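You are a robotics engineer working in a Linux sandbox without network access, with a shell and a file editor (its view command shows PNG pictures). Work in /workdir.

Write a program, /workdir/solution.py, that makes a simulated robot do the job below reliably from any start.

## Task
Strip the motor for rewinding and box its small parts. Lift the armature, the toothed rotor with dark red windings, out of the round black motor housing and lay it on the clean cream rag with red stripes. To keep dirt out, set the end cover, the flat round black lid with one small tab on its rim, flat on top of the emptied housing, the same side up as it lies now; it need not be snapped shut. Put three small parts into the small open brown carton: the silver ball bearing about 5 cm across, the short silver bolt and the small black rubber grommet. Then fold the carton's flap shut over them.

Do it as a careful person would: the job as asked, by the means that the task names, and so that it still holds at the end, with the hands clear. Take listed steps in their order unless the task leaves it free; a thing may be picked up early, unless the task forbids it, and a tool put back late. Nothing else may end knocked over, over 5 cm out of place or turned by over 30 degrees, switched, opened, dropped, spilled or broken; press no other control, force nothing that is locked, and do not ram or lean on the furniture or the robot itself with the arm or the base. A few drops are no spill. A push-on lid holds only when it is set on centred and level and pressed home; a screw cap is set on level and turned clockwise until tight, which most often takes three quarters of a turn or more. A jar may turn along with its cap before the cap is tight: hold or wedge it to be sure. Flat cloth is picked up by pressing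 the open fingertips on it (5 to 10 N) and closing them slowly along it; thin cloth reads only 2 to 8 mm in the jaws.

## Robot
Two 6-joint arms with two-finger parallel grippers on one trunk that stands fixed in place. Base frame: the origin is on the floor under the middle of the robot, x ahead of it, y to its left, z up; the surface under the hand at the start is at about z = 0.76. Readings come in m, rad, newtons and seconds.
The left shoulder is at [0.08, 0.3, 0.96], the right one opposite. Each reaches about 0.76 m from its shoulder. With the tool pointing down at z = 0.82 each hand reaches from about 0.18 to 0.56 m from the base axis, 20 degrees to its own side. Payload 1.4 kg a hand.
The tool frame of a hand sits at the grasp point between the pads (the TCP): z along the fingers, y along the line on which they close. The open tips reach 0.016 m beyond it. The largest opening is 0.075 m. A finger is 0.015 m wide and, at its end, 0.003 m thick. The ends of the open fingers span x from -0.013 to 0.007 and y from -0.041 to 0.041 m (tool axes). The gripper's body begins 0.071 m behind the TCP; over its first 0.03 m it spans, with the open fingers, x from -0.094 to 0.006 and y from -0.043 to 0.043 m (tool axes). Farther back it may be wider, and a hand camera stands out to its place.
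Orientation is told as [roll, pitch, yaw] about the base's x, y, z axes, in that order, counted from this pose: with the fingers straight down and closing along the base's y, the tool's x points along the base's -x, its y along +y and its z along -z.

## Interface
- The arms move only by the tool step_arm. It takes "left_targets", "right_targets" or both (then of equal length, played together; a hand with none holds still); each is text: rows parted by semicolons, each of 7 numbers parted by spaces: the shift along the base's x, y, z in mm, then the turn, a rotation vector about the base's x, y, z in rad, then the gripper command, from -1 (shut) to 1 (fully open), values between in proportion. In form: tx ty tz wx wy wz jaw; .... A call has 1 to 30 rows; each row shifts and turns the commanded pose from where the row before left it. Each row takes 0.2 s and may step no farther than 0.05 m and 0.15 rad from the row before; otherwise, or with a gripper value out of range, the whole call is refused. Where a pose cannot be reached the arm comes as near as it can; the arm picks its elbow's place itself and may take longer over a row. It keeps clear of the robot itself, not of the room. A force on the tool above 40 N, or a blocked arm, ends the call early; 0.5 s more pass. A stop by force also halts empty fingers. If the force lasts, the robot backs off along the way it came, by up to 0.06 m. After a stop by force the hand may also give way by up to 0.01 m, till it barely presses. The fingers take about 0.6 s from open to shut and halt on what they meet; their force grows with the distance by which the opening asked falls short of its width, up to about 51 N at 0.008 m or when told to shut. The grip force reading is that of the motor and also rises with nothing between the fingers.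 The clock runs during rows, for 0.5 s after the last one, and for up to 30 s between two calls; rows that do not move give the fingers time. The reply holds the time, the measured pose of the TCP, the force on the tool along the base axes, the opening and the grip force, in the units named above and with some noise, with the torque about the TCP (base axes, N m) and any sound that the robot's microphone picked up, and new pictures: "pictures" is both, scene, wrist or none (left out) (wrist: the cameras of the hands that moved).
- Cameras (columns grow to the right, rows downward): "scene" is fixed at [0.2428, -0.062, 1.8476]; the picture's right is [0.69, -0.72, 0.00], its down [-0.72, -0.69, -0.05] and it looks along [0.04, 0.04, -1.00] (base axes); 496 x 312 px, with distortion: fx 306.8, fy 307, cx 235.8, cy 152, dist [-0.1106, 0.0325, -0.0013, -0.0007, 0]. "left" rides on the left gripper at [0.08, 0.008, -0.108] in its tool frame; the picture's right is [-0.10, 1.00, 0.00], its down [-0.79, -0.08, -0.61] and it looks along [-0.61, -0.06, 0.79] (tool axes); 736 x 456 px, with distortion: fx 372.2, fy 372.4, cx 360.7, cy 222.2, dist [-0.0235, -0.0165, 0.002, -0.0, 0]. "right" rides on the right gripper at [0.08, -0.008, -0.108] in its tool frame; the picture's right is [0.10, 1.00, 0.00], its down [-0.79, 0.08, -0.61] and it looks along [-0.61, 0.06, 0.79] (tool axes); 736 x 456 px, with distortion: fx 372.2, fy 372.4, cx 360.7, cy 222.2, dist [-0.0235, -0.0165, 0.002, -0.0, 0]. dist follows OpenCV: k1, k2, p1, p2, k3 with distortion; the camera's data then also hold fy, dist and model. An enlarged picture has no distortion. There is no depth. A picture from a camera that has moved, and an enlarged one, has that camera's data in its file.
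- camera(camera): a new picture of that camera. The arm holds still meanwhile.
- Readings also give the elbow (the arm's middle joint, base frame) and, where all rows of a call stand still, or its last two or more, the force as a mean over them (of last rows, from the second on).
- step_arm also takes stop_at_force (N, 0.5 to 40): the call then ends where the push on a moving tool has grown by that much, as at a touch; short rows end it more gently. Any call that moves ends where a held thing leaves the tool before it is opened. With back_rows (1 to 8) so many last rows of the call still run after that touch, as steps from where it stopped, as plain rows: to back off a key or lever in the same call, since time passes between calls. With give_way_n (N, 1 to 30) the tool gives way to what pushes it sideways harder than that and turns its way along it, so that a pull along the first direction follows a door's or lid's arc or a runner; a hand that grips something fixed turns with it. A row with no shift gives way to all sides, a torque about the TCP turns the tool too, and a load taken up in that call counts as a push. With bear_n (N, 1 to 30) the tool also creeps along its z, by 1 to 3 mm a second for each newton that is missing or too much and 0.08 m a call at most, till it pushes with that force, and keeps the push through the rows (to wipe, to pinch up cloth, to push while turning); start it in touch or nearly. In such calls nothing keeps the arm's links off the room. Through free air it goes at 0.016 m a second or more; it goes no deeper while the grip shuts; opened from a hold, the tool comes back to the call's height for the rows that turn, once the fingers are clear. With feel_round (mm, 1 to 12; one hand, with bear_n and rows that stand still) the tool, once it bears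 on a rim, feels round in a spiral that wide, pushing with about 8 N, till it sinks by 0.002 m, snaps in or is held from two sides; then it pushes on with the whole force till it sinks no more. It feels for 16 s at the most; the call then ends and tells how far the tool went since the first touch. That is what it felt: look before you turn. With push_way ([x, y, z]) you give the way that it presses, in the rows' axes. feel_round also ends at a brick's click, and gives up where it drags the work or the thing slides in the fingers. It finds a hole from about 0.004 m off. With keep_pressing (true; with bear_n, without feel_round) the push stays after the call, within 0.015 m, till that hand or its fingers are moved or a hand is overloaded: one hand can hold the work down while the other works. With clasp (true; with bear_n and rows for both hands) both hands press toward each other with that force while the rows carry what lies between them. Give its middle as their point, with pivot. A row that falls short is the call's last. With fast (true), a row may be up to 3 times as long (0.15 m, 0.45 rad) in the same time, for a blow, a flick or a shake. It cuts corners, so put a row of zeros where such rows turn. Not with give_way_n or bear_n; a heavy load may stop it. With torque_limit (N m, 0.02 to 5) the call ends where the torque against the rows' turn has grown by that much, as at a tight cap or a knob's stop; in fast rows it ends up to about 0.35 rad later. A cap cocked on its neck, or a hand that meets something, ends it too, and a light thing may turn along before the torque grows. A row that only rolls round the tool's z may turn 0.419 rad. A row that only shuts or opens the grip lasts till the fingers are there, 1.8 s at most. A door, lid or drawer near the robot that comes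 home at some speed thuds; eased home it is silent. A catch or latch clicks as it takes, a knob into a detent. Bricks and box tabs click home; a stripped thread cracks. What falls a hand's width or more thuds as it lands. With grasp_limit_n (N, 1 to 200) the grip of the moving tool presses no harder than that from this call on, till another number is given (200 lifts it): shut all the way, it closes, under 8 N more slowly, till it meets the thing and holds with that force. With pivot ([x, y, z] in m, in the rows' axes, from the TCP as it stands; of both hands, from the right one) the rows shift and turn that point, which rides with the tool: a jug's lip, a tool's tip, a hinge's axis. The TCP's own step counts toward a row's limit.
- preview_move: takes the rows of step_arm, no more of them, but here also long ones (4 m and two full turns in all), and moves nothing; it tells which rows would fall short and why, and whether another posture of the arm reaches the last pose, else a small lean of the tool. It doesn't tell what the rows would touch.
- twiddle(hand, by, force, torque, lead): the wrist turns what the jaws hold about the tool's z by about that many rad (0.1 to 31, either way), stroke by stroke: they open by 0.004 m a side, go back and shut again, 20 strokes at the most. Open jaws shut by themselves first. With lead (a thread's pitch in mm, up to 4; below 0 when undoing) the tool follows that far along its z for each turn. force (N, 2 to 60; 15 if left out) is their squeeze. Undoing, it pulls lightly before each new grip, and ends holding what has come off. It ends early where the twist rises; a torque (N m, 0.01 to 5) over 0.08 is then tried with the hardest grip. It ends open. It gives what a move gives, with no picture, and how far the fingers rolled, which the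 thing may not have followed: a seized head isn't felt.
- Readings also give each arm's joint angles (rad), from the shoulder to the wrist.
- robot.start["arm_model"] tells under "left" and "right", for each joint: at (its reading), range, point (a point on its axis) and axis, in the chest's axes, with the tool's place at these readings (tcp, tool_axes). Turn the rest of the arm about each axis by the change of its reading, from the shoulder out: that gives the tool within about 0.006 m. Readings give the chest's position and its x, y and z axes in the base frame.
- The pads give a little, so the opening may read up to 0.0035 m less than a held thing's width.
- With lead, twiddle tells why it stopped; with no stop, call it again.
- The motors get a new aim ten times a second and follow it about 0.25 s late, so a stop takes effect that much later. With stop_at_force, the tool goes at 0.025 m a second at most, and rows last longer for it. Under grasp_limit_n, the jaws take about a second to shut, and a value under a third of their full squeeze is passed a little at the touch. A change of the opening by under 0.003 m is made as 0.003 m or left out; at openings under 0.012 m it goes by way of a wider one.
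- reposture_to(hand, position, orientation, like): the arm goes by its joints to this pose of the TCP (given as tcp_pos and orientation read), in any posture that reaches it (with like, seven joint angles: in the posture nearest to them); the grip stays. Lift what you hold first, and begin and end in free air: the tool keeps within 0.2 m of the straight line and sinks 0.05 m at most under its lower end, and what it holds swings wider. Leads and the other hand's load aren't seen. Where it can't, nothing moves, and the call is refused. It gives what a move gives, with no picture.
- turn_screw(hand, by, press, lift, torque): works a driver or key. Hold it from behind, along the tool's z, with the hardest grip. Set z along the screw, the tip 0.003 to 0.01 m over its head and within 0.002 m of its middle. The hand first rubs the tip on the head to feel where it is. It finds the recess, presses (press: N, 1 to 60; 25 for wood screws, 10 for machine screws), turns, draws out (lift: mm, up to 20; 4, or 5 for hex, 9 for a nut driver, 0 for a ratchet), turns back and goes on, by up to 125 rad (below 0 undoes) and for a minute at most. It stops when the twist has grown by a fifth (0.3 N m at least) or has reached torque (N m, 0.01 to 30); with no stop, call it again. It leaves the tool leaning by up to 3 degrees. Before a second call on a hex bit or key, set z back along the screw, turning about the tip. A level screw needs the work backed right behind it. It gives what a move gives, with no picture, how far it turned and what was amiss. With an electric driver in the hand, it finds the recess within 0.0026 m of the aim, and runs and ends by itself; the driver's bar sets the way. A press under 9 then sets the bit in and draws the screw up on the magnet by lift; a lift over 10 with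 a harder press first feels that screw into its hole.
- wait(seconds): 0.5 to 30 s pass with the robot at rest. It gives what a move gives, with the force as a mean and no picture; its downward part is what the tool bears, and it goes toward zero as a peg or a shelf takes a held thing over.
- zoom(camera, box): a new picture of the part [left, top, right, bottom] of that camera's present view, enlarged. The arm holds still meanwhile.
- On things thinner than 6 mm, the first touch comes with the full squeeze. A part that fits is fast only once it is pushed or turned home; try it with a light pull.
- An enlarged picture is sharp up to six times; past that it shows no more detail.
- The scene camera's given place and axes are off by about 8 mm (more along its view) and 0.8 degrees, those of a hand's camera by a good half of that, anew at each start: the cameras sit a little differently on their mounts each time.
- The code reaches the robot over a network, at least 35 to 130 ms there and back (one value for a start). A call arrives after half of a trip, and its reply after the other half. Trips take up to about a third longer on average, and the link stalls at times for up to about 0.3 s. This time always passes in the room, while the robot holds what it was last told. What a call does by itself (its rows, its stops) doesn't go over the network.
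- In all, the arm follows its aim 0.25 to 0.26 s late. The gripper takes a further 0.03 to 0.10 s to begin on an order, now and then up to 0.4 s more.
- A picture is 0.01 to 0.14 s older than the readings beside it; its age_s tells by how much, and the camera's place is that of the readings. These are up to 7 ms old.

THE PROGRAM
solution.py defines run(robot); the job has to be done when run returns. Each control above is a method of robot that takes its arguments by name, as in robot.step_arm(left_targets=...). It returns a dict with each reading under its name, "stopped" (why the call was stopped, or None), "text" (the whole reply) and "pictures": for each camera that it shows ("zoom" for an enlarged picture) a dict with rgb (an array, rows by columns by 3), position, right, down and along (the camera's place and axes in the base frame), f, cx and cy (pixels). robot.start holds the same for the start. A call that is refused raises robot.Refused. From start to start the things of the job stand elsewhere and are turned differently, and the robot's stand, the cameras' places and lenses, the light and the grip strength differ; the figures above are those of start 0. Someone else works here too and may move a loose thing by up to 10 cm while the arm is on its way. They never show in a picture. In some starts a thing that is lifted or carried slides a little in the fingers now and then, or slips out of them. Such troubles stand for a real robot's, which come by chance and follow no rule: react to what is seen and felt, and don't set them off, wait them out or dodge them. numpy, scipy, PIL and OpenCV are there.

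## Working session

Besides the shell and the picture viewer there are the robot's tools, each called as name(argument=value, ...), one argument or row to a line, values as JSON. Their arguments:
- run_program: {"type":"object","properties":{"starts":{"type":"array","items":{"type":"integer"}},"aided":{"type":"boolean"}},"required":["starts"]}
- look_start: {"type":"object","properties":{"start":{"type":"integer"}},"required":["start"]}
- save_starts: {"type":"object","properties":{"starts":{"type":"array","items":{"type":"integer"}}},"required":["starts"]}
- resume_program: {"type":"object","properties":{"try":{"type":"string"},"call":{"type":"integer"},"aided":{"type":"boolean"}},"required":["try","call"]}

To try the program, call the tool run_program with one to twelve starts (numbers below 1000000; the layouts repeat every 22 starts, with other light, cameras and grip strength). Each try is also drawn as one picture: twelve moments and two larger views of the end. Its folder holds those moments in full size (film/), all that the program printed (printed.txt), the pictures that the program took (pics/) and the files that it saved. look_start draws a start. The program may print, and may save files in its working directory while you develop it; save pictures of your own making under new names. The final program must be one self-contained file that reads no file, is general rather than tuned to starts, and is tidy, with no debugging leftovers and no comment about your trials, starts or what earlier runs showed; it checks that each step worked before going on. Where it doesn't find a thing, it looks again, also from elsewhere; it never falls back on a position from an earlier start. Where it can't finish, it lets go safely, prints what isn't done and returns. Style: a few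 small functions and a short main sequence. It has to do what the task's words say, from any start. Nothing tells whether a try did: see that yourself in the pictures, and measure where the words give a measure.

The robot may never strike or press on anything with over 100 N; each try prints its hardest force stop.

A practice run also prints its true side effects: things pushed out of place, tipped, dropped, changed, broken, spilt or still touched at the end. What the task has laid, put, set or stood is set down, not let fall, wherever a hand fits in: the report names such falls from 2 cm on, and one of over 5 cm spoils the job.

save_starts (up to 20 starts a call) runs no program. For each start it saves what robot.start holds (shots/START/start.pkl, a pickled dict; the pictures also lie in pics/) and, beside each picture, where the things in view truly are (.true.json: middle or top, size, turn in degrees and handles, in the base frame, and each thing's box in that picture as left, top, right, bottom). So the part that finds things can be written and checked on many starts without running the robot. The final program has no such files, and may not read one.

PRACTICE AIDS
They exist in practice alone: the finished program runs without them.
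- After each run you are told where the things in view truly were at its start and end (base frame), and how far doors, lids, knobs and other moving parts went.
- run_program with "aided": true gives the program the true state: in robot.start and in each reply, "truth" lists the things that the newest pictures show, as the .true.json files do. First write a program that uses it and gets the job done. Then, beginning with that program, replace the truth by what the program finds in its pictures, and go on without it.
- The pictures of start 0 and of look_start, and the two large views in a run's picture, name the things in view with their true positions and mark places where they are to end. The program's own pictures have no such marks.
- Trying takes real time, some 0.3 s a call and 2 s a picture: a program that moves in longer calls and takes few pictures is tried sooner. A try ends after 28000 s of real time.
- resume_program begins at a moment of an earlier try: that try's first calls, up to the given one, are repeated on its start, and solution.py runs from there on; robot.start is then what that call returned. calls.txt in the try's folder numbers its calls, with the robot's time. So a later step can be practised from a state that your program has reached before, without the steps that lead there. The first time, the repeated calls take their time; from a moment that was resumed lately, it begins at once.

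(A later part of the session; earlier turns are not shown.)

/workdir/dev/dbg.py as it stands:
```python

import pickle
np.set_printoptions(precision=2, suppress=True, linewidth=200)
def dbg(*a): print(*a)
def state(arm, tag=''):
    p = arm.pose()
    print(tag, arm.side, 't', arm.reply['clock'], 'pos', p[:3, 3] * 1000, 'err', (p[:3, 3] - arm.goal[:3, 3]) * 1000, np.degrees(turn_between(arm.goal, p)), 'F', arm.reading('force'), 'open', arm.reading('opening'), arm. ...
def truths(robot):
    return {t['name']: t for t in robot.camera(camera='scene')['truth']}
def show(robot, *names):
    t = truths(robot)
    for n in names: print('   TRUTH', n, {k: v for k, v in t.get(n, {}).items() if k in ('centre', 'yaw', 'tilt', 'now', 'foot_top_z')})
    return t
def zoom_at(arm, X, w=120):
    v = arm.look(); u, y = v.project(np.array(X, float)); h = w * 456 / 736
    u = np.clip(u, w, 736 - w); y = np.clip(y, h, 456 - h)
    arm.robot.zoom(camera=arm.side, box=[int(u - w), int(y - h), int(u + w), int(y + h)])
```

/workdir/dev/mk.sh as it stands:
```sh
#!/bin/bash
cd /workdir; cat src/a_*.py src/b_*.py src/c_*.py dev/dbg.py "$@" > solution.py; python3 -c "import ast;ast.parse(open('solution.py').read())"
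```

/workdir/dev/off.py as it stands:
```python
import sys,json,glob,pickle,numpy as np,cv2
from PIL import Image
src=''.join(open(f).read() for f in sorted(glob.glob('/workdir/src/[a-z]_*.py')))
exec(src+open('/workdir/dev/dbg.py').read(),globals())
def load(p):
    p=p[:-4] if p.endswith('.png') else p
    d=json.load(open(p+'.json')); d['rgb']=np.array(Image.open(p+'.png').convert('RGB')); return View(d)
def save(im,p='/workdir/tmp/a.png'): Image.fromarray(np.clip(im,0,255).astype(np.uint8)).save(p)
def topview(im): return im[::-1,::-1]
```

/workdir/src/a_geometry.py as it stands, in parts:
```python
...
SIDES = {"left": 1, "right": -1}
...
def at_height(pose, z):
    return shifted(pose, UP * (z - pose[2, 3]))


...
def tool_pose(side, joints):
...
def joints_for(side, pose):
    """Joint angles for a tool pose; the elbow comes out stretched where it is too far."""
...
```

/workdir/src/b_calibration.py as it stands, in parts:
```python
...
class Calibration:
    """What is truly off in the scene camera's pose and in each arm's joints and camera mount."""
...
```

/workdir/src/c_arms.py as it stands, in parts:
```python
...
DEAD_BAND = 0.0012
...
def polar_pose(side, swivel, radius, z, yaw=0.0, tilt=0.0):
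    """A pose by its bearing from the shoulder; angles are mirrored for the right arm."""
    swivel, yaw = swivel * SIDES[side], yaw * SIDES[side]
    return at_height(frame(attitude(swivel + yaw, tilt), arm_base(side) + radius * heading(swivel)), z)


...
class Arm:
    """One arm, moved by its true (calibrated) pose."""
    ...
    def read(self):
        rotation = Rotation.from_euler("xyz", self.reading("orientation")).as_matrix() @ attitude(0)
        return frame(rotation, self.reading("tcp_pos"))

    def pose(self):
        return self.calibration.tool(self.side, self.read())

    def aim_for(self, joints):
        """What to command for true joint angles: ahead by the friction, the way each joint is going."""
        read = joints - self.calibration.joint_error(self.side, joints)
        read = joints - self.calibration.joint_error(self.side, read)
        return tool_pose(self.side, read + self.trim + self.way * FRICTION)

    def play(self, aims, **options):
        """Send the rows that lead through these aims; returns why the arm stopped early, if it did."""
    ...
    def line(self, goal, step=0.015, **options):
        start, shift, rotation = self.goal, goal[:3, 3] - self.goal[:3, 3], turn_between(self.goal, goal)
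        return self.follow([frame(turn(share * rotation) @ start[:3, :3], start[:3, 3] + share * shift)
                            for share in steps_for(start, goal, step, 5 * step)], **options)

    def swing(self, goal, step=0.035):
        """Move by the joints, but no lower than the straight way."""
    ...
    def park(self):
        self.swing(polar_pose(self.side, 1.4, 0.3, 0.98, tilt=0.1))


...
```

run_program(
  starts=[0,1],
  aided=true,
)

```text
start 0: the program ran to its end; ended at 189 s after 129 calls; force stops 0; side effects: none; picture: runs/011_start0/film.png
truly, at the start (base frame, m): motor armature middle [0.43, 0.23, 0.797], turned -90.0 degrees; clean cream rag middle [0.373, 0.438, 0.761], its own corners [[0.266, 0.535, 0.761], [0.275, 0.338, 0.761], [0.473, 0.345, 0.762], [0.465, 0.542, 0.761]], 100% lying open; motor end cover middle [0.471, 0.05, 0.774], turned -90.0 degrees; motor housing middle [0.43, 0.224, 0.783], turned -90.0 degrees; old bearing middle [0.323, 0.235, 0.767], turned 167.0 degrees; small open carton middle [0.336, -0.17, 0.817], turned 10.0 degrees; rubber grommet middle [0.238, 0.114, 0.771], turned -132.0 degrees; short bolt middle [0.324, 0.165, 0.764], turned -77.0 degrees; carton flap middle [0.325, -0.104, 0.881], turned to 11.7 degrees (shut 180.0, open 0.0); air-con compressor middle [0.622, 0.345, 0.833], turned -90.0 degrees; small pry bar middle [0.675, 0.291, 0.767], turned 4.0 degrees; grey screwdriver middle [0.648, 0.061, 0.776], turned -13.0 degrees; extension bar middle [0.648, 0.101, 0.768], turned -22.0 degrees; small spanner middle [0.71, 0.238, 0.765], turned -30.0 degrees; small hex key middle [0.715, 0.215, 0.766], turned -92.0 degrees; medium hex key middle [0.679, 0.151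, 0.766], turned -160.0 degrees
truly, at the end (base frame, m): motor armature middle [0.43, 0.23, 0.797], turned -90.0 degrees; clean cream rag middle [0.373, 0.438, 0.761], its own corners [[0.266, 0.535, 0.761], [0.275, 0.338, 0.761], [0.473, 0.345, 0.762], [0.465, 0.542, 0.761]], 100% lying open; motor end cover middle [0.471, 0.05, 0.774], turned -90.0 degrees; motor housing middle [0.43, 0.224, 0.783], turned -90.0 degrees; old bearing middle [0.323, 0.235, 0.767], turned 167.0 degrees; small open carton middle [0.336, -0.17, 0.817], turned 10.0 degrees; rubber grommet middle [0.238, 0.114, 0.771], turned -132.0 degrees; short bolt middle [0.324, 0.165, 0.764], turned -77.0 degrees; carton flap middle [0.325, -0.104, 0.881], turned to 11.7 degrees (shut 180.0, open 0.0); compressor pulley seat middle [0.604, 0.347, 0.863], turned to 0.0 degrees (shut 0.0, open 360.0); grey screwdriver middle [0.648, 0.061, 0.776], turned -13.0 degrees; air-con compressor middle [0.622, 0.345, 0.833], turned -90.0 degrees; extension bar middle [0.648, 0.101, 0.768], turned -22.0 degrees; medium hex key middle [0.679, 0.151, 0.766], turned -160.0 degrees; small pry bar middle [0.675, 0.291, 0.767], turned 4.0 degrees; small hex key middle [0.715, 0.215, 0.766], turned -92.0 degrees
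truly, parts that move: carton flap turns from 180 (shut) to 0 (open) degrees: 11.7 at the start, 11.7 to 11.7 on the way, 11.7 at the end; vice jaw slides from 0 (shut) to 80 (open) mm: -0 at the start, -0 to -0 on the way, -0 at the end; vice screw bar turns from 0 (shut) to 200 (open) degrees: -0 at the start, -0 to -0 on the way, -0 at the end; compressor shaft turns from 0 (shut) to 360 (open) degrees: -0 at the start, -0 to -0 on the way, -0 at the end; compressor pulley seat turns from 0 (shut) to 360 (open) degrees: 0 at the start, 0 to 0 on the way, 0 at the end
1.  1.  1. -1.]
right learn [-0.84  1.91 -1.7 ] e [-2.67  1.05 -8.42 14.61 -1.45 -1.77] trim [-1.23 -6.64  2.2  -3.83  3.86  2.86] [ 1.  1.  1. -1.  1.  1.]
right learn [ 1.04 -1.33  0.95] e [ 2.8   0.9   2.11 -5.88  0.96  1.44] trim [-3.9  -6.64 -6.22 10.78  2.41  1.1 ] [-1.  1. -1.  1. -1. -1.]
rubber grommet right t 176.9 pos [237.64 114.35 882.76] err [-0.36  0.35  0.76] [ 0.02 -0.11  0.03] F [0.8, 1.6, 1.3] open 0.075 0.0 None []
right learn [-0.73  0.05 -3.19] e [ -0.9   -8.3    4.01  -2.83   1.6  -10.11] trim [-1.1  -6.64 -4.11  4.9   2.41  2.54] [-1.  1.  1. -1.  1.  1.]
right learn [-0.32 -0.79  1.78] e [-0.11  7.22 -6.28  0.78 -0.24  4.81] trim [ -1.1  -14.94  -0.11   2.07   4.01  -7.57] [-1. -1.  1. -1.  1. -1.]
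right learn [-0.1   0.61  2.1 ] e [-0.32  8.15 -8.35  8.34 -1.03 -1.1 ] trim [-1.1  -7.72 -6.38  2.07  4.01 -2.76] [-1.  1. -1. -1.  1.  1.]
right learn [0.7  1.34 3.41] e [ 0.54  0.7  10.71 -5.33 -2.15  0.4 ] trim [ -1.1    0.43 -14.74  10.41   4.01  -2.76] [-1.  1. -1.  1.  1.  1.]
right learn [ 0.05 -0.32 -1.36] e [ 0.47 -2.56 -0.12 -0.06  0.22 -1.8 ] trim [-1.1   0.43 -4.02  5.07  1.86 -2.76] [-1.  1.  1. -1. -1.  1.]
short bolt right t 186.5 pos [325.22 164.08 878.84] err [ 1.22 -0.92 -1.16] [-0.17 -0.13  0.09] F [-3.2, -5.8, -1.3] open 0.075 0.1 None []

start 1: the program ran to its end; ended at 200 s after 136 calls; force stops 0; side effects: none; picture: runs/011_start1/film.png
truly, at the start (base frame, m): motor armature middle [0.48, 0.18, 0.797], turned -90.0 degrees; clean cream rag middle [0.423, 0.388, 0.761], its own corners [[0.316, 0.485, 0.761], [0.325, 0.288, 0.761], [0.523, 0.295, 0.762], [0.515, 0.492, 0.761]], 100% lying open; motor end cover middle [0.521, 0.0, 0.774], turned -90.0 degrees; motor housing middle [0.48, 0.174, 0.783], turned -90.0 degrees; old bearing middle [0.321, 0.185, 0.767], turned -121.0 degrees; small open carton middle [0.324, -0.103, 0.817], turned 101.0 degrees; rubber grommet middle [0.395, 0.009, 0.771], turned -77.0 degrees; short bolt middle [0.394, 0.071, 0.764], turned 155.0 degrees; carton flap middle [0.258, -0.116, 0.881], turned to 11.7 degrees (shut 180.0, open 0.0); compressor shaft middle [0.654, 0.297, 0.904], turned to -0.0 degrees (shut 0.0, open 360.0); air-con compressor middle [0.672, 0.295, 0.833], turned -90.0 degrees; small pry bar middle [0.725, 0.241, 0.767], turned 4.0 degrees; small spanner middle [0.76, 0.188, 0.765], turned -30.0 degrees; grey screwdriver middle [0.698, 0.011, 0.776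], turned -13.0 degrees; small hex key middle [0.765, 0.165, 0.766], turned -92.0 degrees; extension bar middle [0.698, 0.051, 0.768], turned -22.0 degrees
truly, at the end (base frame, m): motor armature middle [0.48, 0.18, 0.797], turned -90.0 degrees; clean cream rag middle [0.423, 0.388, 0.761], its own corners [[0.316, 0.485, 0.761], [0.325, 0.288, 0.761], [0.523, 0.295, 0.762], [0.515, 0.492, 0.761]], 100% lying open; motor end cover middle [0.521, 0.0, 0.774], turned -90.0 degrees; motor housing middle [0.48, 0.174, 0.783], turned -90.0 degrees; old bearing middle [0.321, 0.185, 0.767], turned -121.0 degrees; small open carton middle [0.324, -0.103, 0.817], turned 101.0 degrees; rubber grommet middle [0.395, 0.009, 0.771], turned -77.0 degrees; short bolt middle [0.394, 0.071, 0.764], turned 155.0 degrees; carton flap middle [0.258, -0.116, 0.881], turned to 11.7 degrees (shut 180.0, open 0.0); grey screwdriver middle [0.698, 0.011, 0.776], turned -13.0 degrees; extension bar middle [0.698, 0.051, 0.768], turned -22.0 degrees; compressor shaft middle [0.654, 0.297, 0.904], turned to -0.0 degrees (shut 0.0, open 360.0); air-con compressor middle [0.672, 0.295, 0.833], turned -90.0 degrees; medium hex key middle [0.729, 0.101, 0.766], turned -160.0 degrees; six-hundred-millimetre wiper pack middle [0.181, 0.956, 1.07], turned 0.0 degrees; small pry bar middle [0.725, 0.241, 0.767], turned 4.0 degrees
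truly, parts that move: carton flap turns from 180 (shut) to 0 (open) degrees: 11.7 at the start, 11.7 to 11.7 on the way, 11.7 at the end; compressor shaft turns from 0 (shut) to 360 (open) degrees: -0 at the start, -0 to -0 on the way, -0 at the end; vice jaw slides from 0 (shut) to 80 (open) mm: -0 at the start, -0 to -0 on the way, -0 at the end; compressor pulley seat turns from 0 (shut) to 360 (open) degrees: 0 at the start, 0 to 0 on the way, 0 at the end; vice screw bar turns from 0 (shut) to 200 (open) degrees: -0 at the start, -0 to -0 on the way, -0 at the end
. -1.  1. -1. -1.  1.]
right learn [ 0.89 -0.7   4.19] e [ 1.78  4.96  8.02 -9.27  1.88 -0.22] trim [-0.35 -2.7  -8.27  9.44 -2.24 -2.14] [-1.  1. -1.  1. -1.  1.]
right learn [-0.39  2.17 -2.13] e [-2.79 -4.34 -0.77  7.06 -2.52 -3.75] trim [ 1.42  2.26 -0.24  0.17 -0.37 -2.14] [ 1.  1.  1. -1.  1.  1.]
rubber grommet right t 186.4 pos [394.6    6.43 880.61] err [-0.4  -2.57 -1.39] [-0.44  0.38 -0.07] F [7.1, 5.9, 0.0] open 0.0749 0.0 None []
right learn [-1.18 -1.56 -0.13] e [ -0.55  -3.54   7.   -14.19   2.35   1.11] trim [-1.37 -2.08 -0.24  7.23 -2.89 -5.89] [ 1. -1.  1. -1.  1.  1.]
right learn [-0.42 -1.88 -1.02] e [  1.94  10.32 -22.61  13.5   -1.33   4.56] trim [-1.37 -5.62  6.75 -6.96 -0.53 -5.89] [ 1. -1.  1. -1.  1.  1.]
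right learn [1.79 1.42 2.37] e [0.01 0.06 8.21 0.68 1.26 3.79] trim [  0.57   4.7  -15.86   6.54  -1.87  -1.33] [ 1.  1. -1.  1. -1.  1.]
right learn [-0.91 -2.47 -5.5 ] e [ 2.12 -7.41 -7.01 -0.13 -0.68  0.74] trim [ 0.57  4.7  -7.65  6.54 -0.61  2.45] [1. 1. 1. 1. 1. 1.]
right learn [0.6  1.91 4.85] e [-1.26  4.48 10.05 -4.35 -0.89 -1.16] trim [  2.69  -2.71 -14.66   6.54  -0.61   2.45] [ 1. -1. -1.  1.  1.  1.]
short bolt right t 197.1 pos [393.59  71.11 877.66] err [-0.41  0.11 -2.34] [ 0.04  0.09 -0.09] F [-7.4, -8.7, -0.8] open 0.0749 0.0 None []
```

```bash
cd /workdir; cut -c1-190 runs/011_start0/printed.txt | head -50
```

```text
calibrated 18 0.6077632594976909 [-1.14 -1.05  0.57  0.81 -0.08  1.12 -0.    0.57  0.42  0.41 -0.01 -0.  ] [-0.44 -0.78  0.17  3.94 -2.03 -4.42  0.    0.9   0.48  1.34  0.03 -0.  ] [-2.01 -0
left learn [ 0.24  0.3  -1.55] e [-2.07 -5.69  1.46  0.45  3.14  0.21] trim [0. 0. 0. 0. 0. 0.] [ 1.  1.  1. -1.  1.  1.]
left learn [ 0.58 -1.07 -0.86] e [ 3.64 -2.6   0.03  0.69 -0.94  2.92] trim [-2.07 -5.69  1.46  0.    3.14  0.  ] [-1. -1.  1. -1.  1.  1.]
left learn [0.23 1.09 0.51] e [-2.06  0.62  1.66  0.81 -0.98 -0.78] trim [ 1.57 -8.28  1.46  0.    3.14  2.92] [ 1. -1.  1. -1.  1.  1.]
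left learn [-0.05 -0.79  1.36] e [  2.82  11.89 -10.11   8.31  -1.08  -1.91] trim [-0.49 -8.28  3.12  0.    3.14  2.92] [-1. -1.  1. -1.  1.  1.]
left learn [-0.75  0.82  0.46] e [-1.78 -4.21  6.93 -8.6  -2.83  0.5 ] trim [ 2.32  3.6  -6.99  8.31  3.14  1.02] [ 1.  1. -1.  1.  1. -1.]
clean cream rag left t 104.3 pos [373.79 437.51 932.02] err [ 0.79 -0.49 -0.98] [-0.03 -0.08 -0.16] F [2.1, 0.7, -0.7] open 0.075 0.2 None []
left learn [-0.34  0.39 -1.09] e [-1.76 -3.65  0.67 -1.55  3.2  -4.25] trim [ 0.54 -0.61 -0.07 -0.28  0.31  1.02] [ 1.  1.  1. -1.  1.  1.]
left learn [-0.19 -1.48 -0.12] e [ 3.09 -1.07  1.15 -0.67  1.    3.61] trim [-1.22 -4.26 -0.07 -1.83  3.51 -3.23] [-1. -1.  1. -1.  1. -1.]
motor armature left t 111.0 pos [430.45 230.57 899.59] err [ 0.45  0.57 -0.41] [-0.04  0.1   0.26] F [2.1, -1.1, -0.7] open 0.075 0.0 None []
left learn [ 1.15 -0.6   1.87] e [ 1.61  8.03 -3.48  6.77 -1.15 -0.88] trim [ 1.87 -4.26 -0.07 -1.83  3.51  0.38] [-1.  1.  1. -1.  1.  1.]
down left t 114.4 pos [429.45 231.49 870.3 ] err [-0.55  1.49 -1.7 ] [ 0.23  0.34 -0.03] F [0.6, -0.7, 1.8] open 0.075 0.0 None []
left learn [-1.16  1.48 -4.1 ] e [-1.8  -5.58 -5.6   0.98  1.66 -1.69] trim [ 3.48  3.77 -3.54  4.94  3.51  0.38] [-1.  1.  1. -1. -1.  1.]
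motor end cover left t 121.0 pos [471.72  50.45 879.04] err [0.72 0.45 0.04] [ 0.19 -0.02  0.22] F [-3.7, 2.2, -3.1] open 0.075 0.1 None []
left learn [0.86 0.19 0.96] e [ 0.13  0.77  2.21 -0.36 -3.55 -1.83] trim [ 1.68 -1.81 -9.14  4.94  5.17 -1.31] [-1.  1.  1. -1. -1.  1.]
down left t 124.3 pos [471.93  49.6  853.57] err [ 0.93 -0.4   2.57] [-0.   -0.24  0.21] F [1.0, -0.4, 1.2] open 0.075 0.1 None []
left learn [1.82 0.34 1.18] e [-2.11 -2.22  8.43 -4.69 -0.23  0.64] trim [ 1.68 -1.81 -6.93  4.94  1.62 -3.14] [ 1.  1.  1. -1. -1.  1.]
left learn [-0.18 -0.58  1.09] e [ 2.26  1.41  2.96 -4.97  0.37 -1.97] trim [-0.43 -4.03  1.5   0.25  1.62 -3.14] [-1. -1.  1. -1. -1.  1.]
old bearing left t 133.3 pos [322.84 235.58 854.2 ] err [-0.16  0.58 -0.8 ] [-0.01  0.03  0.27] F [1.6, -0.9, 0.5] open 0.075 0.1 None []
left learn [-1.24  0.16 -1.56] e [ 0.66  0.27 -7.43  6.52  0.62  4.94] trim [ 1.83 -2.61  4.46 -4.72  1.62 -5.11] [-1.  1.  1. -1. -1.  1.]
left learn [-0.61  0.23  0.08] e [ -0.03  -6.88   8.23 -11.42  -0.24   4.21] trim [ 1.83 -2.61 -2.97  1.8   1.62 -0.17] [-1.  1. -1.  1. -1.  1.]
left learn [ 1.21 -1.07  0.58] e [ 2.31  4.91 -2.72  8.12 -2.02 -1.34] trim [ 1.83 -9.49  5.26 -9.62  1.62  4.04] [-1. -1.  1. -1. -1.  1.]
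left learn [ 0.26  1.78 -0.57] e [-7.27  1.36 -4.15  3.14  3.37 -1.98] trim [ 4.14 -4.59  2.54 -1.5  -0.39  2.7 ] [ 1.  1. -1.  1. -1. -1.]
short bolt left t 145.5 pos [323.57 165.13 849.76] err [-0.43  0.13 -0.24] [ 0.1   0.28 -0.04] F [-2.9, 2.9, -0.5] open 0.075 0.1 None []
rubber grommet left t 151.9 pos [237.94 113.13 861.86] err [-0.06 -0.87 -0.14] [ 0.1  -0.14 -0.12] F [-0.6, -0.9, 2.4] open 0.075 0.0 None []
right learn [0.55 0.71 0.58] e [-0.53 -1.9   4.97 -2.08 -0.65 -3.13] trim [0. 0. 0. 0. 0. 0.] [-1. -1. -1.  1. -1. -1.]
right learn [ 0.04  0.21 -1.04] e [-0.55  1.63 -5.8   6.9  -1.04  3.84] trim [ 0.   -1.9   4.97 -2.08  0.   -3.13] [-1. -1.  1. -1. -1. -1.]
right learn [-1.04 -0.25 -0.87] e [-1.84 -6.77  3.43 -7.74  2.2  -0.51] trim [ 0.   -0.27 -0.83  4.82  0.    0.71] [-1.  1. -1.  1. -1.  1.]
small open carton right t 167.4 pos [ 336.53 -169.17  944.95] err [ 0.53  0.83 -0.05] [ 0.22  0.03 -0.15] F [1.6, 0.1, -1.4] open 0.075 0.0 None []
right learn [-0.05  1.32 -1.9 ] e [-1.96 -1.91 -4.13  9.97  1.66  0.83] trim [-1.84 -7.04  2.59 -2.92  2.2   0.71] [ 1.  1.  1. -1. -1. -1.]
right learn [ 0.65 -1.91  1.99] e [  2.57   2.31   3.73 -10.88   0.63   2.15] trim [-3.8  -8.95 -1.53  7.04  3.86  0.71] [-1. -1. -1.  1.  1. -1.]
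right learn [-0.84  1.91 -1.7 ] e [-2.67  1.05 -8.42 14.61 -1.45 -1.77] trim [-1.23 -6.64  2.2  -3.83  3.86  2.86] [ 1.  1.  1. -1.  1.  1.]
right learn [ 1.04 -1.33  0.95] e [ 2.8   0.9   2.11 -5.88  0.96  1.44] trim [-3.9  -6.64 -6.22 10.78  2.41  1.1 ] [-1.  1. -1.  1. -1. -1.]
rubber grommet right t 176.9 pos [237.64 114.35 882.76] err [-0.36  0.35  0.76] [ 0.02 -0.11  0.03] F [0.8, 1.6, 1.3] open 0.075 0.0 None []
right learn [-0.73  0.05 -3.19] e [ -0.9   -8.3    4.01  -2.83   1.6  -10.11] trim [-1.1  -6.64 -4.11  4.9   2.41  2.54] [-1.  1.  1. -1.  1.  1.]
right learn [-0.32 -0.79  1.78] e [-0.11  7.22 -6.28  0.78 -0.24  4.81] trim [ -1.1  -14.94  -0.11   2.07   4.01  -7.57] [-1. -1.  1. -1.  1. -1.]
right learn [-0.1   0.61  2.1 ] e [-0.32  8.15 -8.35  8.34 -1.03 -1.1 ] trim [-1.1  -7.72 -6.38  2.07  4.01 -2.76] [-1.  1. -1. -1.  1.  1.]
right learn [0.7  1.34 3.41] e [ 0.54  0.7  10.71 -5.33 -2.15  0.4 ] trim [ -1.1    0.43 -14.74  10.41   4.01  -2.76] [-1.  1. -1.  1.  1.  1.]
right learn [ 0.05 -0.32 -1.36] e [ 0.47 -2.56 -0.12 -0.06  0.22 -1.8 ] trim [-1.1   0.43 -4.02  5.07  1.86 -2.76] [-1.  1.  1. -1. -1.  1.]
short bolt right t 186.5 pos [325.22 164.08 878.84] err [ 1.22 -0.92 -1.16] [-0.17 -0.13  0.09] F [-3.2, -5.8, -1.3] open 0.075 0.1 None []
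                                                                                                                                                                                              
```

```bash
cd /workdir; cat > dev/e6.py <<'EOF'
def dbg(*a): pass
def run(robot):
    global FRICTION
    cal = Calibration(); L, R = arms = [Arm(robot, s, cal) for s in SIDES]
    for a in arms: a.line(at_height(a.goal, 0.96))
    R.park()
    F0 = FRICTION.copy(); log = []
    for scale, rows, gain in ((1, 1, 1), (1, 4, 1), (0.7, 1, 1), (0.7, 4, 1), (0.7, 1, 0.6), (0.4, 1, 1)):
        FRICTION = F0 * scale; rng = np.random.default_rng(1); out = []
        for k in range(8):
            g = polar_pose('left', rng.uniform(-0.6, 0.8), rng.uniform(0.25, 0.46), 0.92, rng.uniform(-1, 1), rng.uniform(0.05, 0.3))
            L.trim = np.zeros(6); L.swing(at_height(g, 0.98)); L.line(g); errs = []
            for r in range(5):
                p = L.pose(); errs.append(np.linalg.norm(p[:3, 3] - g[:3, 3]) * 1000)
                log.append((scale, rows, gain, k, r, joints_for('left', L.aim), joints_for('left', p), joints_for('left', g), L.way.copy()))
                if r == 4: break
                w = joints_for('left', g); e = w - joints_for('left', p); m = np.abs(e) > DEAD_BAND
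                old = joints_for('left', L.aim)
                L.trim = L.trim + gain * e * m; L.way = np.where(m, np.sign(e), L.way)
                new = joints_for('left', L.aim_for(w))
                L.play([tool_pose('left', old + (new - old) * (i + 1) / rows) for i in range(rows)])
            L.reply = robot.wait(seconds=1.0); errs.append(np.linalg.norm(L.pose()[:3, 3] - p[:3, 3]) * 1000)
            out.append(errs)
        print(scale, rows, gain, 'mean', np.mean(out, 0), 'max', np.max(out, 0))
    pickle.dump(log, open('log.pkl', 'wb'))
    print(' ' * 1200)
EOF
dev/mk.sh dev/e6.py
```

```text
(no output)
```

run_program(
  starts=[1,2],
  aided=true,
)

```text
start 1: the program ran to its end; ended at 561 s after 341 calls; force stops 1, the hardest at 45 N; side effects: none; picture: runs/012_start1/film.png
truly, at the start (base frame, m): motor armature middle [0.48, 0.18, 0.797], turned -90.0 degrees; clean cream rag middle [0.423, 0.388, 0.761], its own corners [[0.316, 0.485, 0.761], [0.325, 0.288, 0.761], [0.523, 0.295, 0.762], [0.515, 0.492, 0.761]], 100% lying open; motor end cover middle [0.521, 0.0, 0.774], turned -90.0 degrees; motor housing middle [0.48, 0.174, 0.783], turned -90.0 degrees; old bearing middle [0.321, 0.185, 0.767], turned -121.0 degrees; small open carton middle [0.324, -0.103, 0.817], turned 101.0 degrees; rubber grommet middle [0.395, 0.009, 0.771], turned -77.0 degrees; short bolt middle [0.394, 0.071, 0.764], turned 155.0 degrees; carton flap middle [0.258, -0.116, 0.881], turned to 11.7 degrees (shut 180.0, open 0.0); compressor shaft middle [0.654, 0.297, 0.904], turned to -0.0 degrees (shut 0.0, open 360.0); air-con compressor middle [0.672, 0.295, 0.833], turned -90.0 degrees; small pry bar middle [0.725, 0.241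, 0.767], turned 4.0 degrees; small spanner middle [0.76, 0.188, 0.765], turned -30.0 degrees; grey screwdriver middle [0.698, 0.011, 0.776], turned -13.0 degrees; small hex key middle [0.765, 0.165, 0.766], turned -92.0 degrees; extension bar middle [0.698, 0.051, 0.768], turned -22.0 degrees
truly, at the end (base frame, m): motor armature middle [0.48, 0.18, 0.797], turned -90.0 degrees; clean cream rag middle [0.423, 0.388, 0.761], its own corners [[0.316, 0.485, 0.761], [0.325, 0.288, 0.761], [0.523, 0.295, 0.762], [0.515, 0.492, 0.761]], 100% lying open; motor end cover middle [0.521, 0.0, 0.774], turned -90.0 degrees; motor housing middle [0.48, 0.174, 0.783], turned -90.0 degrees; old bearing middle [0.375, 0.208, 0.767], turned -122.0 degrees; small open carton middle [0.324, -0.103, 0.817], turned 101.0 degrees; rubber grommet middle [0.395, 0.009, 0.771], turned -77.0 degrees; short bolt middle [0.394, 0.071, 0.764], turned 155.0 degrees; carton flap middle [0.258, -0.116, 0.881], turned to 11.7 degrees (shut 180.0, open 0.0); grey screwdriver middle [0.698, 0.011, 0.776], turned -13.0 degrees; air-con compressor middle [0.672, 0.295, 0.833], turned -90.0 degrees; extension bar middle [0.698, 0.051, 0.768], turned -22.0 degrees; medium hex key middle [0.729, 0.101, 0.766], turned -160.0 degrees; small pry bar middle [0.725, 0.241, 0.767], turned 4.0 degrees; small hex key middle [0.765, 0.165, 0.766], turned -92.0 degrees; small spanner middle [0.76, 0.188, 0.765], turned -30.0 degrees
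truly, parts that move: carton flap turns from 180 (shut) to 0 (open) degrees: 11.7 at the start, 11.7 to 11.7 on the way, 11.7 at the end; compressor shaft turns from 0 (shut) to 360 (open) degrees: -0 at the start, -0 to -0 on the way, -0 at the end; vice jaw slides from 0 (shut) to 80 (open) mm: -0 at the start, -0 to -0 on the way, -0 at the end
1 1 1 mean [22.48  9.43  8.63 13.89 28.52  0.41] max [170.36  66.04  56.7   94.35 216.01   1.1 ]
1 4 1 mean [114.2   53.9   39.87  38.42  28.38   0.23] max [377.36 287.73 290.75 290.8  209.25   0.59]
0.7 1 1 mean [160.23  96.59  62.47  68.06 101.64   0.26] max [418.32 270.15 274.54 274.54 464.86   1.19]
0.7 4 1 mean [88.69 28.74 22.86 38.55 47.49  0.2 ] max [191.52  90.74 112.7  260.58 328.33   0.45]
0.7 1 0.6 mean [10.82  5.49  2.64  1.47  0.93  0.12] max [12.51  7.11  4.55  2.63  1.73  0.24]
0.4 1 1 mean [11.99  3.1   2.22  1.13  1.16  0.19] max [14.32  4.08  4.07  2.51  2.53  0.51]

start 2: the program ran to its end; ended at 547 s after 341 calls; force stops 1, the hardest at 51 N; side effects: none; picture: runs/012_start2/film.png
truly, at the start (base frame, m): motor armature middle [0.48, 0.23, 0.797], turned -90.0 degrees; clean cream rag middle [0.423, 0.438, 0.761], its own corners [[0.316, 0.535, 0.761], [0.325, 0.338, 0.761], [0.523, 0.345, 0.762], [0.515, 0.542, 0.761]], 100% lying open; motor end cover middle [0.461, 0.004, 0.774], turned 180.0 degrees; motor housing middle [0.48, 0.224, 0.783], turned -90.0 degrees; old bearing middle [0.333, 0.287, 0.767], turned 124.0 degrees; small open carton middle [0.402, -0.218, 0.817], turned 5.0 degrees; rubber grommet middle [0.38, 0.01, 0.771], turned -144.0 degrees; carton flap middle [0.396, -0.151, 0.881], turned to 11.7 degrees (shut 180.0, open 0.0);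 compressor shaft middle [0.654, 0.347, 0.904], turned to -0.0 degrees (shut 0.0, open 360.0); air-con compressor middle [0.672, 0.345, 0.833], turned -90.0 degrees; small pry bar middle [0.725, 0.291, 0.767], turned 4.0 degrees; grey screwdriver middle [0.698, 0.061, 0.776], turned -13.0 degrees; extension bar middle [0.698, 0.101, 0.768], turned -22.0 degrees; small spanner middle [0.76, 0.238, 0.765], turned -30.0 degrees; small hex key middle [0.765, 0.215, 0.766], turned -92.0 degrees; medium hex key middle [0.729, 0.151, 0.766], turned -160.0 degrees
truly, at the end (base frame, m): motor armature middle [0.48, 0.233, 0.797], turned -89.0 degrees; clean cream rag middle [0.423, 0.438, 0.761], its own corners [[0.316, 0.535, 0.761], [0.325, 0.339, 0.761], [0.522, 0.345, 0.762], [0.515, 0.542, 0.761]], 100% lying open; motor end cover middle [0.461, 0.004, 0.774], turned 180.0 degrees; motor housing middle [0.48, 0.226, 0.783], turned -89.0 degrees; old bearing middle [0.455, 0.353, 0.769], turned 105.0 degrees; small open carton middle [0.402, -0.218, 0.817], turned 5.0 degrees; rubber grommet middle [0.38, 0.01, 0.771], turned -144.0 degrees; carton flap middle [0.396, -0.151, 0.881], turned to 11.7 degrees (shut 180.0, open 0.0); vice jaw middle [0.43, -0.718, 0.83], slid to -0.0 (shut 0.0, open 0.08); compressor shaft middle [0.654, 0.347, 0.904], turned to 0.0 degrees (shut 0.0, open 360.0); air-con compressor middle [0.672, 0.345, 0.833], turned -90.0 degrees
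truly, parts that move: carton flap turns from 180 (shut) to 0 (open) degrees: 11.7 at the start, 11.7 to 11.7 on the way, 11.7 at the end; compressor shaft turns from 0 (shut) to 360 (open) degrees: -0 at the start, -0 to -0 on the way, 0 at the end; vice jaw slides from 0 (shut) to 80 (open) mm: -0 at the start, -0 to -0 on the way, -0 at the end
1 1 1 mean [22.65  9.42  8.85 13.09 29.59  0.32] max [171.48  68.28  58.28  95.73 224.68   1.49]
1 4 1 mean [111.97  51.05  38.16  36.36  29.94   0.2 ] max [367.68 271.53 278.08 278.08 227.26   0.83]
0.7 1 1 mean [175.63  85.84  62.66  65.65  57.65   0.32] max [191.01 147.72 143.38 284.54 284.54   0.71]
0.7 4 1 mean [148.18  67.95  36.77  34.19  38.79   0.22] max [312.34 125.55 131.11 200.83 272.48   0.32]
0.7 1 0.6 mean [23.16 11.33  6.67  5.67  6.56  0.27] max [150.28  70.16  42.08  38.79  43.99   0.81]
0.4 1 1 mean [105.15  49.63  40.74  37.1   36.13   0.25] max [364.66 266.22 277.82 277.91 277.91   0.99]
```

```bash
cd /workdir; cat runs/012_start{1,2}/printed.txt | cut -c1-150 | grep mean
```

```text
1 1 1 mean [22.48  9.43  8.63 13.89 28.52  0.41] max [170.36  66.04  56.7   94.35 216.01   1.1 ]
1 4 1 mean [114.2   53.9   39.87  38.42  28.38   0.23] max [377.36 287.73 290.75 290.8  209.25   0.59]
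0.7 1 1 mean [160.23  96.59  62.47  68.06 101.64   0.26] max [418.32 270.15 274.54 274.54 464.86   1.19]
0.7 4 1 mean [88.69 28.74 22.86 38.55 47.49  0.2 ] max [191.52  90.74 112.7  260.58 328.33   0.45]
0.7 1 0.6 mean [10.82  5.49  2.64  1.47  0.93  0.12] max [12.51  7.11  4.55  2.63  1.73  0.24]
0.4 1 1 mean [11.99  3.1   2.22  1.13  1.16  0.19] max [14.32  4.08  4.07  2.51  2.53  0.51]
1 1 1 mean [22.65  9.42  8.85 13.09 29.59  0.32] max [171.48  68.28  58.28  95.73 224.68   1.49]
1 4 1 mean [111.97  51.05  38.16  36.36  29.94   0.2 ] max [367.68 271.53 278.08 278.08 227.26   0.83]
0.7 1 1 mean [175.63  85.84  62.66  65.65  57.65   0.32] max [191.01 147.72 143.38 284.54 284.54   0.71]
0.7 4 1 mean [148.18  67.95  36.77  34.19  38.79   0.22] max [312.34 125.55 131.11 200.83 272.48   0.32]
0.7 1 0.6 mean [23.16 11.33  6.67  5.67  6.56  0.27] max [150.28  70.16  42.08  38.79  43.99   0.81]
0.4 1 1 mean [105.15  49.63  40.74  37.1   36.13   0.25] max [364.66 266.22 277.82 277.91 277.91   0.99]
```

```bash
cd /workdir; cat > tmp/g.py <<'EOF'
exec(open('/workdir/dev/off.py').read())
log=pickle.load(open('runs/012_start1/log.pkl','rb'))
for l in log[:75]:
    sc,rows,gain,k,r,aim,act,g,way=l
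    if r in (0,4) or np.abs(act-g).max()>0.05: print(sc,rows,k,r,'goal',g,'aim-goal',((aim-g)*1000).round(),'act-goal',((act-g)*1000).round())
EOF
python3 tmp/g.py | head -48; grep -v "step_arm$" runs/012_start1/calls.txt | grep -v wait | head
```

```text
1 1 0 0 goal [ 0.12  0.64  1.2   1.08 -0.19  0.7 ] aim-goal [ -3. -12.   6.  -5.  -3.   4.] act-goal [-2. -8. 12. -4. -1.  2.]
1 1 0 4 goal [ 0.12  0.64  1.2   1.08 -0.19  0.7 ] aim-goal [-4. 20. -4. -3.  5. -4.] act-goal [ -5.  12. -13.   6.   3.  -4.]
1 1 1 0 goal [-0.13  0.3   1.71  1.02  0.09 -0.62] aim-goal [ 3. 12.  6. -4.  3.  4.] act-goal [ 0.  2.  0. -1.  1. -0.]
1 1 1 4 goal [-0.13  0.3   1.71  1.02  0.09 -0.62] aim-goal [  5. -21.   6. -13.  -3.   4.] act-goal [ 3. -5.  2. -6. -5.  3.]
1 1 2 0 goal [ 0.19 -0.04  2.09  0.93  0.09 -0.48] aim-goal [-3. 12.  6. -4. -3. -4.] act-goal [ 3. 10. -8.  5. -3.  6.]
1 1 2 4 goal [ 0.19 -0.04  2.09  0.93  0.09 -0.48] aim-goal [ -7.  10.   9.  -8.   6. -10.] act-goal [  1.   3.   5. -10.   1.   0.]
1 1 3 0 goal [-0.15  0.59  1.27  1.12 -0.06  0.37] aim-goal [ 3. 12.  6. -5. -3.  4.] act-goal [-1.  2.  6. -4. -0. -0.]
1 1 3 4 goal [-0.15  0.59  1.27  1.12 -0.06  0.37] aim-goal [  4. -16.  19. -11.  -6.   8.] act-goal [ 1. -1.  2. -1. -1.  5.]
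1 1 4 0 goal [-0.45  0.31  1.69  1.04 -0.06  0.55] aim-goal [ 3. 12.  6. -5.  3.  4.] act-goal [ 1.  6. -6.  7.  0. -1.]
1 1 4 4 goal [-0.45  0.31  1.69  1.04 -0.06  0.55] aim-goal [-6.  8. -3. -8.  4.  4.] act-goal [-3. -0.  1. -1.  3.  2.]
1 1 5 0 goal [ 0.45  0.06  1.99  0.79 -0.01  0.03] aim-goal [ 3. 12.  6. -4. -3.  4.] act-goal [-3.  3. -2.  2.  0. -1.]
1 1 5 4 goal [ 0.45  0.06  1.99  0.79 -0.01  0.03] aim-goal [ -4.  15. -10.   6.   6.  -6.] act-goal [-4.  6.  1.  0.  1. -2.]
1 1 6 0 goal [ 0.75  0.58  1.29  1.15  0.01 -0.08] aim-goal [ 3. 12.  6. -4. -3.  4.] act-goal [-3. -0. -2.  4. -2. -1.]
1 1 6 4 goal [ 0.75  0.58  1.29  1.15  0.01 -0.08] aim-goal [  6.  11.   8. -10.   5.   5.] act-goal [ 2.  8. -4. -2.  3. -0.]
1 1 7 0 goal [-0.37  0.92  0.72  1.43  0.   -0.03] aim-goal [ -3. -12.   6.  -4.  -3.   4.] act-goal [ 376.  -26.  133. -117.    0.  -19.]
1 1 7 1 goal [-0.37  0.92  0.72  1.43  0.   -0.03] aim-goal [-379.   38. -139.  122.   -3.   23.] act-goal [   1. -315.  595. -250.   10.   -2.]
1 1 7 2 goal [-0.37  0.92  0.72  1.43  0.   -0.03] aim-goal [-379.  102. -221.  109.  -14.   26.] act-goal [  -9. -297.  585. -290.   -4.   -8.]
1 1 7 3 goal [-0.37  0.92  0.72  1.43  0.   -0.03] aim-goal [-364. -172.  364. -201.   -3.   33.] act-goal [  36. -378.  828. -445.   -4.   28.]
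1 1 7 4 goal [-0.37  0.92  0.72  1.43  0.   -0.03] aim-goal [-407. -592. 1193. -614.    2.   -3.] act-goal [ 141. -700. 1464. -767.   -7.  142.]
1 4 0 0 goal [ 0.12  0.64  1.2   1.08 -0.19  0.7 ] aim-goal [ -3. -12.   6.  -5.  -3.   4.] act-goal [  39.  389. -411.  136.  121. -517.]
1 4 0 1 goal [ 0.12  0.64  1.2   1.08 -0.19  0.7 ] aim-goal [ -43. -401.  417. -140. -124.  521.] act-goal [ -24. -136.  309. -254.   37.  -31.]
1 4 0 4 goal [ 0.12  0.64  1.2   1.08 -0.19  0.7 ] aim-goal [  -8. -257.  126.   89. -151.  544.] act-goal [  0.  -4.  17. -14.   1.  -3.]
1 4 1 0 goal [-0.13  0.3   1.71  1.02  0.09 -0.62] aim-goal [-3. 12.  6. -4.  3.  4.] act-goal [ 132.  240.  -51.  -48.  -66. -440.]
1 4 1 1 goal [-0.13  0.3   1.71  1.02  0.09 -0.62] aim-goal [-135. -252.   57.   53.   69.  444.] act-goal [ 15. -16.  55. -41.  45. -13.]
1 4 1 4 goal [-0.13  0.3   1.71  1.02  0.09 -0.62] aim-goal [-149. -237.    3.   68.   24.  436.] act-goal [ -2. -14.  10.  -9.  -1.  -3.]
1 4 2 0 goal [ 0.19 -0.04  2.09  0.93  0.09 -0.48] aim-goal [-3. 12.  6. -4.  3.  4.] act-goal [ 130.  304.  -36. -121.  -47. -441.]
1 4 2 1 goal [ 0.19 -0.04  2.09  0.93  0.09 -0.48] aim-goal [-134. -316.   42.  125.   50.  445.] act-goal [ 26. -37.  87. -68.  37.   3.]
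1 4 2 4 goal [ 0.19 -0.04  2.09  0.93  0.09 -0.48] aim-goal [-150. -278.  -36.  145.   12.  428.] act-goal [ 3. -6. -1. -8. -1. -6.]
1 4 3 0 goal [-0.15  0.59  1.27  1.12 -0.06  0.37] aim-goal [-3. 12.  6. -5. -3.  4.] act-goal [  71.  330. -285.   91.   81. -492.]
1 4 3 1 goal [-0.15  0.59  1.27  1.12 -0.06  0.37] aim-goal [ -74. -342.  291.  -95.  -85.  496.] act-goal [ -13.  -78.  196. -168.   46.  -18.]
1 4 3 4 goal [-0.15  0.59  1.27  1.12 -0.06  0.37] aim-goal [ -58. -268.  124.   51. -126.  504.] act-goal [-1. -3. 12. -0. -4. -0.]
1 4 4 0 goal [-0.45  0.31  1.69  1.04 -0.06  0.55] aim-goal [-3. 12.  6. -4. -3.  4.] act-goal [  95.  276. -110.  -48.  103. -470.]
1 4 4 1 goal [-0.45  0.31  1.69  1.04 -0.06  0.55] aim-goal [ -98. -288.  116.   52. -106.  474.] act-goal [ -13.  -72.  145. -122.   31.  -19.]
1 4 4 4 goal [-0.45  0.31  1.69  1.04 -0.06  0.55] aim-goal [ -66. -214.  -22.  171. -138.  495.] act-goal [  3. -10.  13.  -3.   2.   4.]
1 4 5 0 goal [ 0.45  0.06  1.99  0.79 -0.01  0.03] aim-goal [-3. 12.  6. -4. -3.  4.] act-goal [  72.  334. -135.  -42.   17. -491.]
1 4 5 1 goal [ 0.45  0.06  1.99  0.79 -0.01  0.03] aim-goal [ -75. -346.  141.   47.  -20.  495.] act-goal [ -16.  -23.  106. -116.   52.  -32.]
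1 4 5 4 goal [ 0.45  0.06  1.99  0.79 -0.01  0.03] aim-goal [ -52. -291.   31.  149.  -93.  514.] act-goal [ 0. -3. -1. -1. -3.  1.]
1 4 6 0 goal [ 0.75  0.58  1.29  1.15  0.01 -0.08] aim-goal [-3. 12.  6. -4. -3.  4.] act-goal [  32.  349. -322.  127.   12. -533.]
1 4 6 1 goal [ 0.75  0.58  1.29  1.15  0.01 -0.08] aim-goal [ -35. -361.  328. -132.  -15.  537.] act-goal [ -15.  -31.  140. -129.   69.  -26.]
1 4 6 4 goal [ 0.75  0.58  1.29  1.15  0.01 -0.08] aim-goal [  -8. -314.  171.    5.  -91.  548.] act-goal [ 3.  0.  5. -3.  0. -4.]
```

```bash
cd /workdir; cat > dev/e7.py <<'EOF'
def dbg(*a): pass
def run(robot):
    cal = Calibration(); L, R = arms = [Arm(robot, s, cal) for s in SIDES]
    for a in arms: a.line(at_height(a.goal, 0.96))
    R.park()
    rng = np.random.default_rng(1)
    gs = [polar_pose('left', rng.uniform(-0.6, 0.8), rng.uniform(0.25, 0.46), 0.92, rng.uniform(-1, 1), rng.uniform(0.05, 0.3)) for k in range(8)]
    def rep(t): print(t, joints_for('left', L.aim), joints_for('left', L.read()), L.reply['stopped'], '\n  TEXT', L.reply['text'][:420].replace('\n', ' | '))
    L.swing(at_height(gs[6], 0.98)); L.line(gs[6]); rep('a')
    L.swing(at_height(gs[7], 0.98)); rep('b')
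    L.line(gs[7]); rep('c')
    print([k for k in L.reply])
    print(' ' * 1200)
EOF
dev/mk.sh dev/e7.py
```

```text
(no output)
```

run_program(
  starts=[1],
  aided=true,
)

```text
start 1: the program ran to its end; ended at 17 s after 7 calls; force stops 0; side effects: none; picture: runs/013_start1/film.png
truly, at the start (base frame, m): motor armature middle [0.48, 0.18, 0.797], turned -90.0 degrees; clean cream rag middle [0.423, 0.388, 0.761], its own corners [[0.316, 0.485, 0.761], [0.325, 0.288, 0.761], [0.523, 0.295, 0.762], [0.515, 0.492, 0.761]], 100% lying open; motor end cover middle [0.521, 0.0, 0.774], turned -90.0 degrees; motor housing middle [0.48, 0.174, 0.783], turned -90.0 degrees; old bearing middle [0.321, 0.185, 0.767], turned -121.0 degrees; small open carton middle [0.324, -0.103, 0.817], turned 101.0 degrees; rubber grommet middle [0.395, 0.009, 0.771], turned -77.0 degrees; short bolt middle [0.394, 0.071, 0.764], turned 155.0 degrees; carton flap middle [0.258, -0.116, 0.881], turned to 11.7 degrees (shut 180.0, open 0.0); compressor shaft middle [0.654, 0.297, 0.904], turned to -0.0 degrees (shut 0.0, open 360.0); air-con compressor middle [0.672, 0.295, 0.833], turned -90.0 degrees; small pry bar middle [0.725, 0.241, 0.767], turned 4.0 degrees; small spanner middle [0.76, 0.188, 0.765], turned -30.0 degrees; grey screwdriver middle [0.698, 0.011, 0.776], turned -13.0 degrees; small hex key middle [0.765, 0.165, 0.766], turned -92.0 degrees; extension bar middle [0.698, 0.051, 0.768], turned -22.0 degrees
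truly, at the end (base frame, m): motor armature middle [0.48, 0.18, 0.797], turned -90.0 degrees; clean cream rag middle [0.423, 0.388, 0.761], its own corners [[0.316, 0.485, 0.761], [0.325, 0.288, 0.761], [0.523, 0.295, 0.762], [0.515, 0.492, 0.761]], 100% lying open; motor end cover middle [0.521, 0.0, 0.774], turned -90.0 degrees; motor housing middle [0.48, 0.174, 0.783], turned -90.0 degrees; old bearing middle [0.321, 0.185, 0.767], turned -121.0 degrees; small open carton middle [0.324, -0.103, 0.817], turned 101.0 degrees; rubber grommet middle [0.395, 0.009, 0.771], turned -77.0 degrees; short bolt middle [0.394, 0.071, 0.764], turned 155.0 degrees; carton flap middle [0.258, -0.116, 0.881], turned to 11.7 degrees (shut 180.0, open 0.0); air-con compressor middle [0.672, 0.295, 0.833], turned -90.0 degrees; small pry bar middle [0.725, 0.241, 0.767], turned 4.0 degrees; small spanner middle [0.76, 0.188, 0.765], turned -30.0 degrees; small hex key middle [0.765, 0.165, 0.766], turned -92.0 degrees; extension bar middle [0.698, 0.051, 0.768], turned -22.0 degrees; medium hex key middle [0.729, 0.101, 0.766], turned -160.0 degrees; grey screwdriver middle [0.698, 0.011, 0.776], turned -13.0 degrees
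truly, parts that move: carton flap turns from 180 (shut) to 0 (open) degrees: 11.7 at the start, 11.7 to 11.7 on the way, 11.7 at the end; compressor shaft turns from 0 (shut) to 360 (open) degrees: -0 at the start, -0 to -0 on the way, -0 at the end; vice jaw slides from 0 (shut) to 80 (open) mm: -0 at the start, -0 to -0 on the way, -0 at the end
92, 0.005] | left_force: [0.0, -0.1, -0.1] | left_moment: [-0.09, 0.01, 0.0] | left_opening: 0.0749 | left_grip_force: 0.1 | left_joint angles: [0.035, 0.876, 0.0, 0.632, 1.541, 1.569, 0.042] | left_elbow: [0.2831, 0.292, 1.1289] | left hand out of reach, approached as far as the arm can: row 12 (row 12: joint 4 at its end (1 is at the shoulder); sho
c [-0.38  0.91  0.72  1.42  0.01 -0.03] [-0.05  0.9   0.85  1.31  0.01 -0.05] None 
  TEXT clock: 16.9 | left_tcp_pos: [0.5136, 0.2777, 0.8956] | left_orientation: [0.005, -0.08, 0.002] | left_force: [4.8, 0.5, 1.7] | left_moment: [-0.03, 0.04, -0.05] | left_opening: 0.0749 | left_grip_force: 0.0 | left_joint angles: [0.047, 0.902, 0.0, 0.85, 1.311, 1.58, 0.049] | left_elbow: [0.287, 0.2891, 1.1241] | right_tcp_pos: [0.1089, -0.5966, 0.9811] | right_orientation: [-0.005, -0.101, -1.41] | right_force: [1.3, -2.9, 1.0] | right_mome
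['stopped', 'text', 'clock', 'left_tcp_pos', 'left_orientation', 'left_force', 'left_moment', 'left_opening', 'left_grip_force', 'left_joint angles', 'left_elbow', 'right_tcp_pos', 'right_orientation', 'right_force', 'right_moment', 'right_opening', 'right_grip_force', 'right_joint angles', 'right_elbow', "left joints allow a turn about the tool's z of", 'chest position', 'chest axes', 'truth', 'pictures']
```

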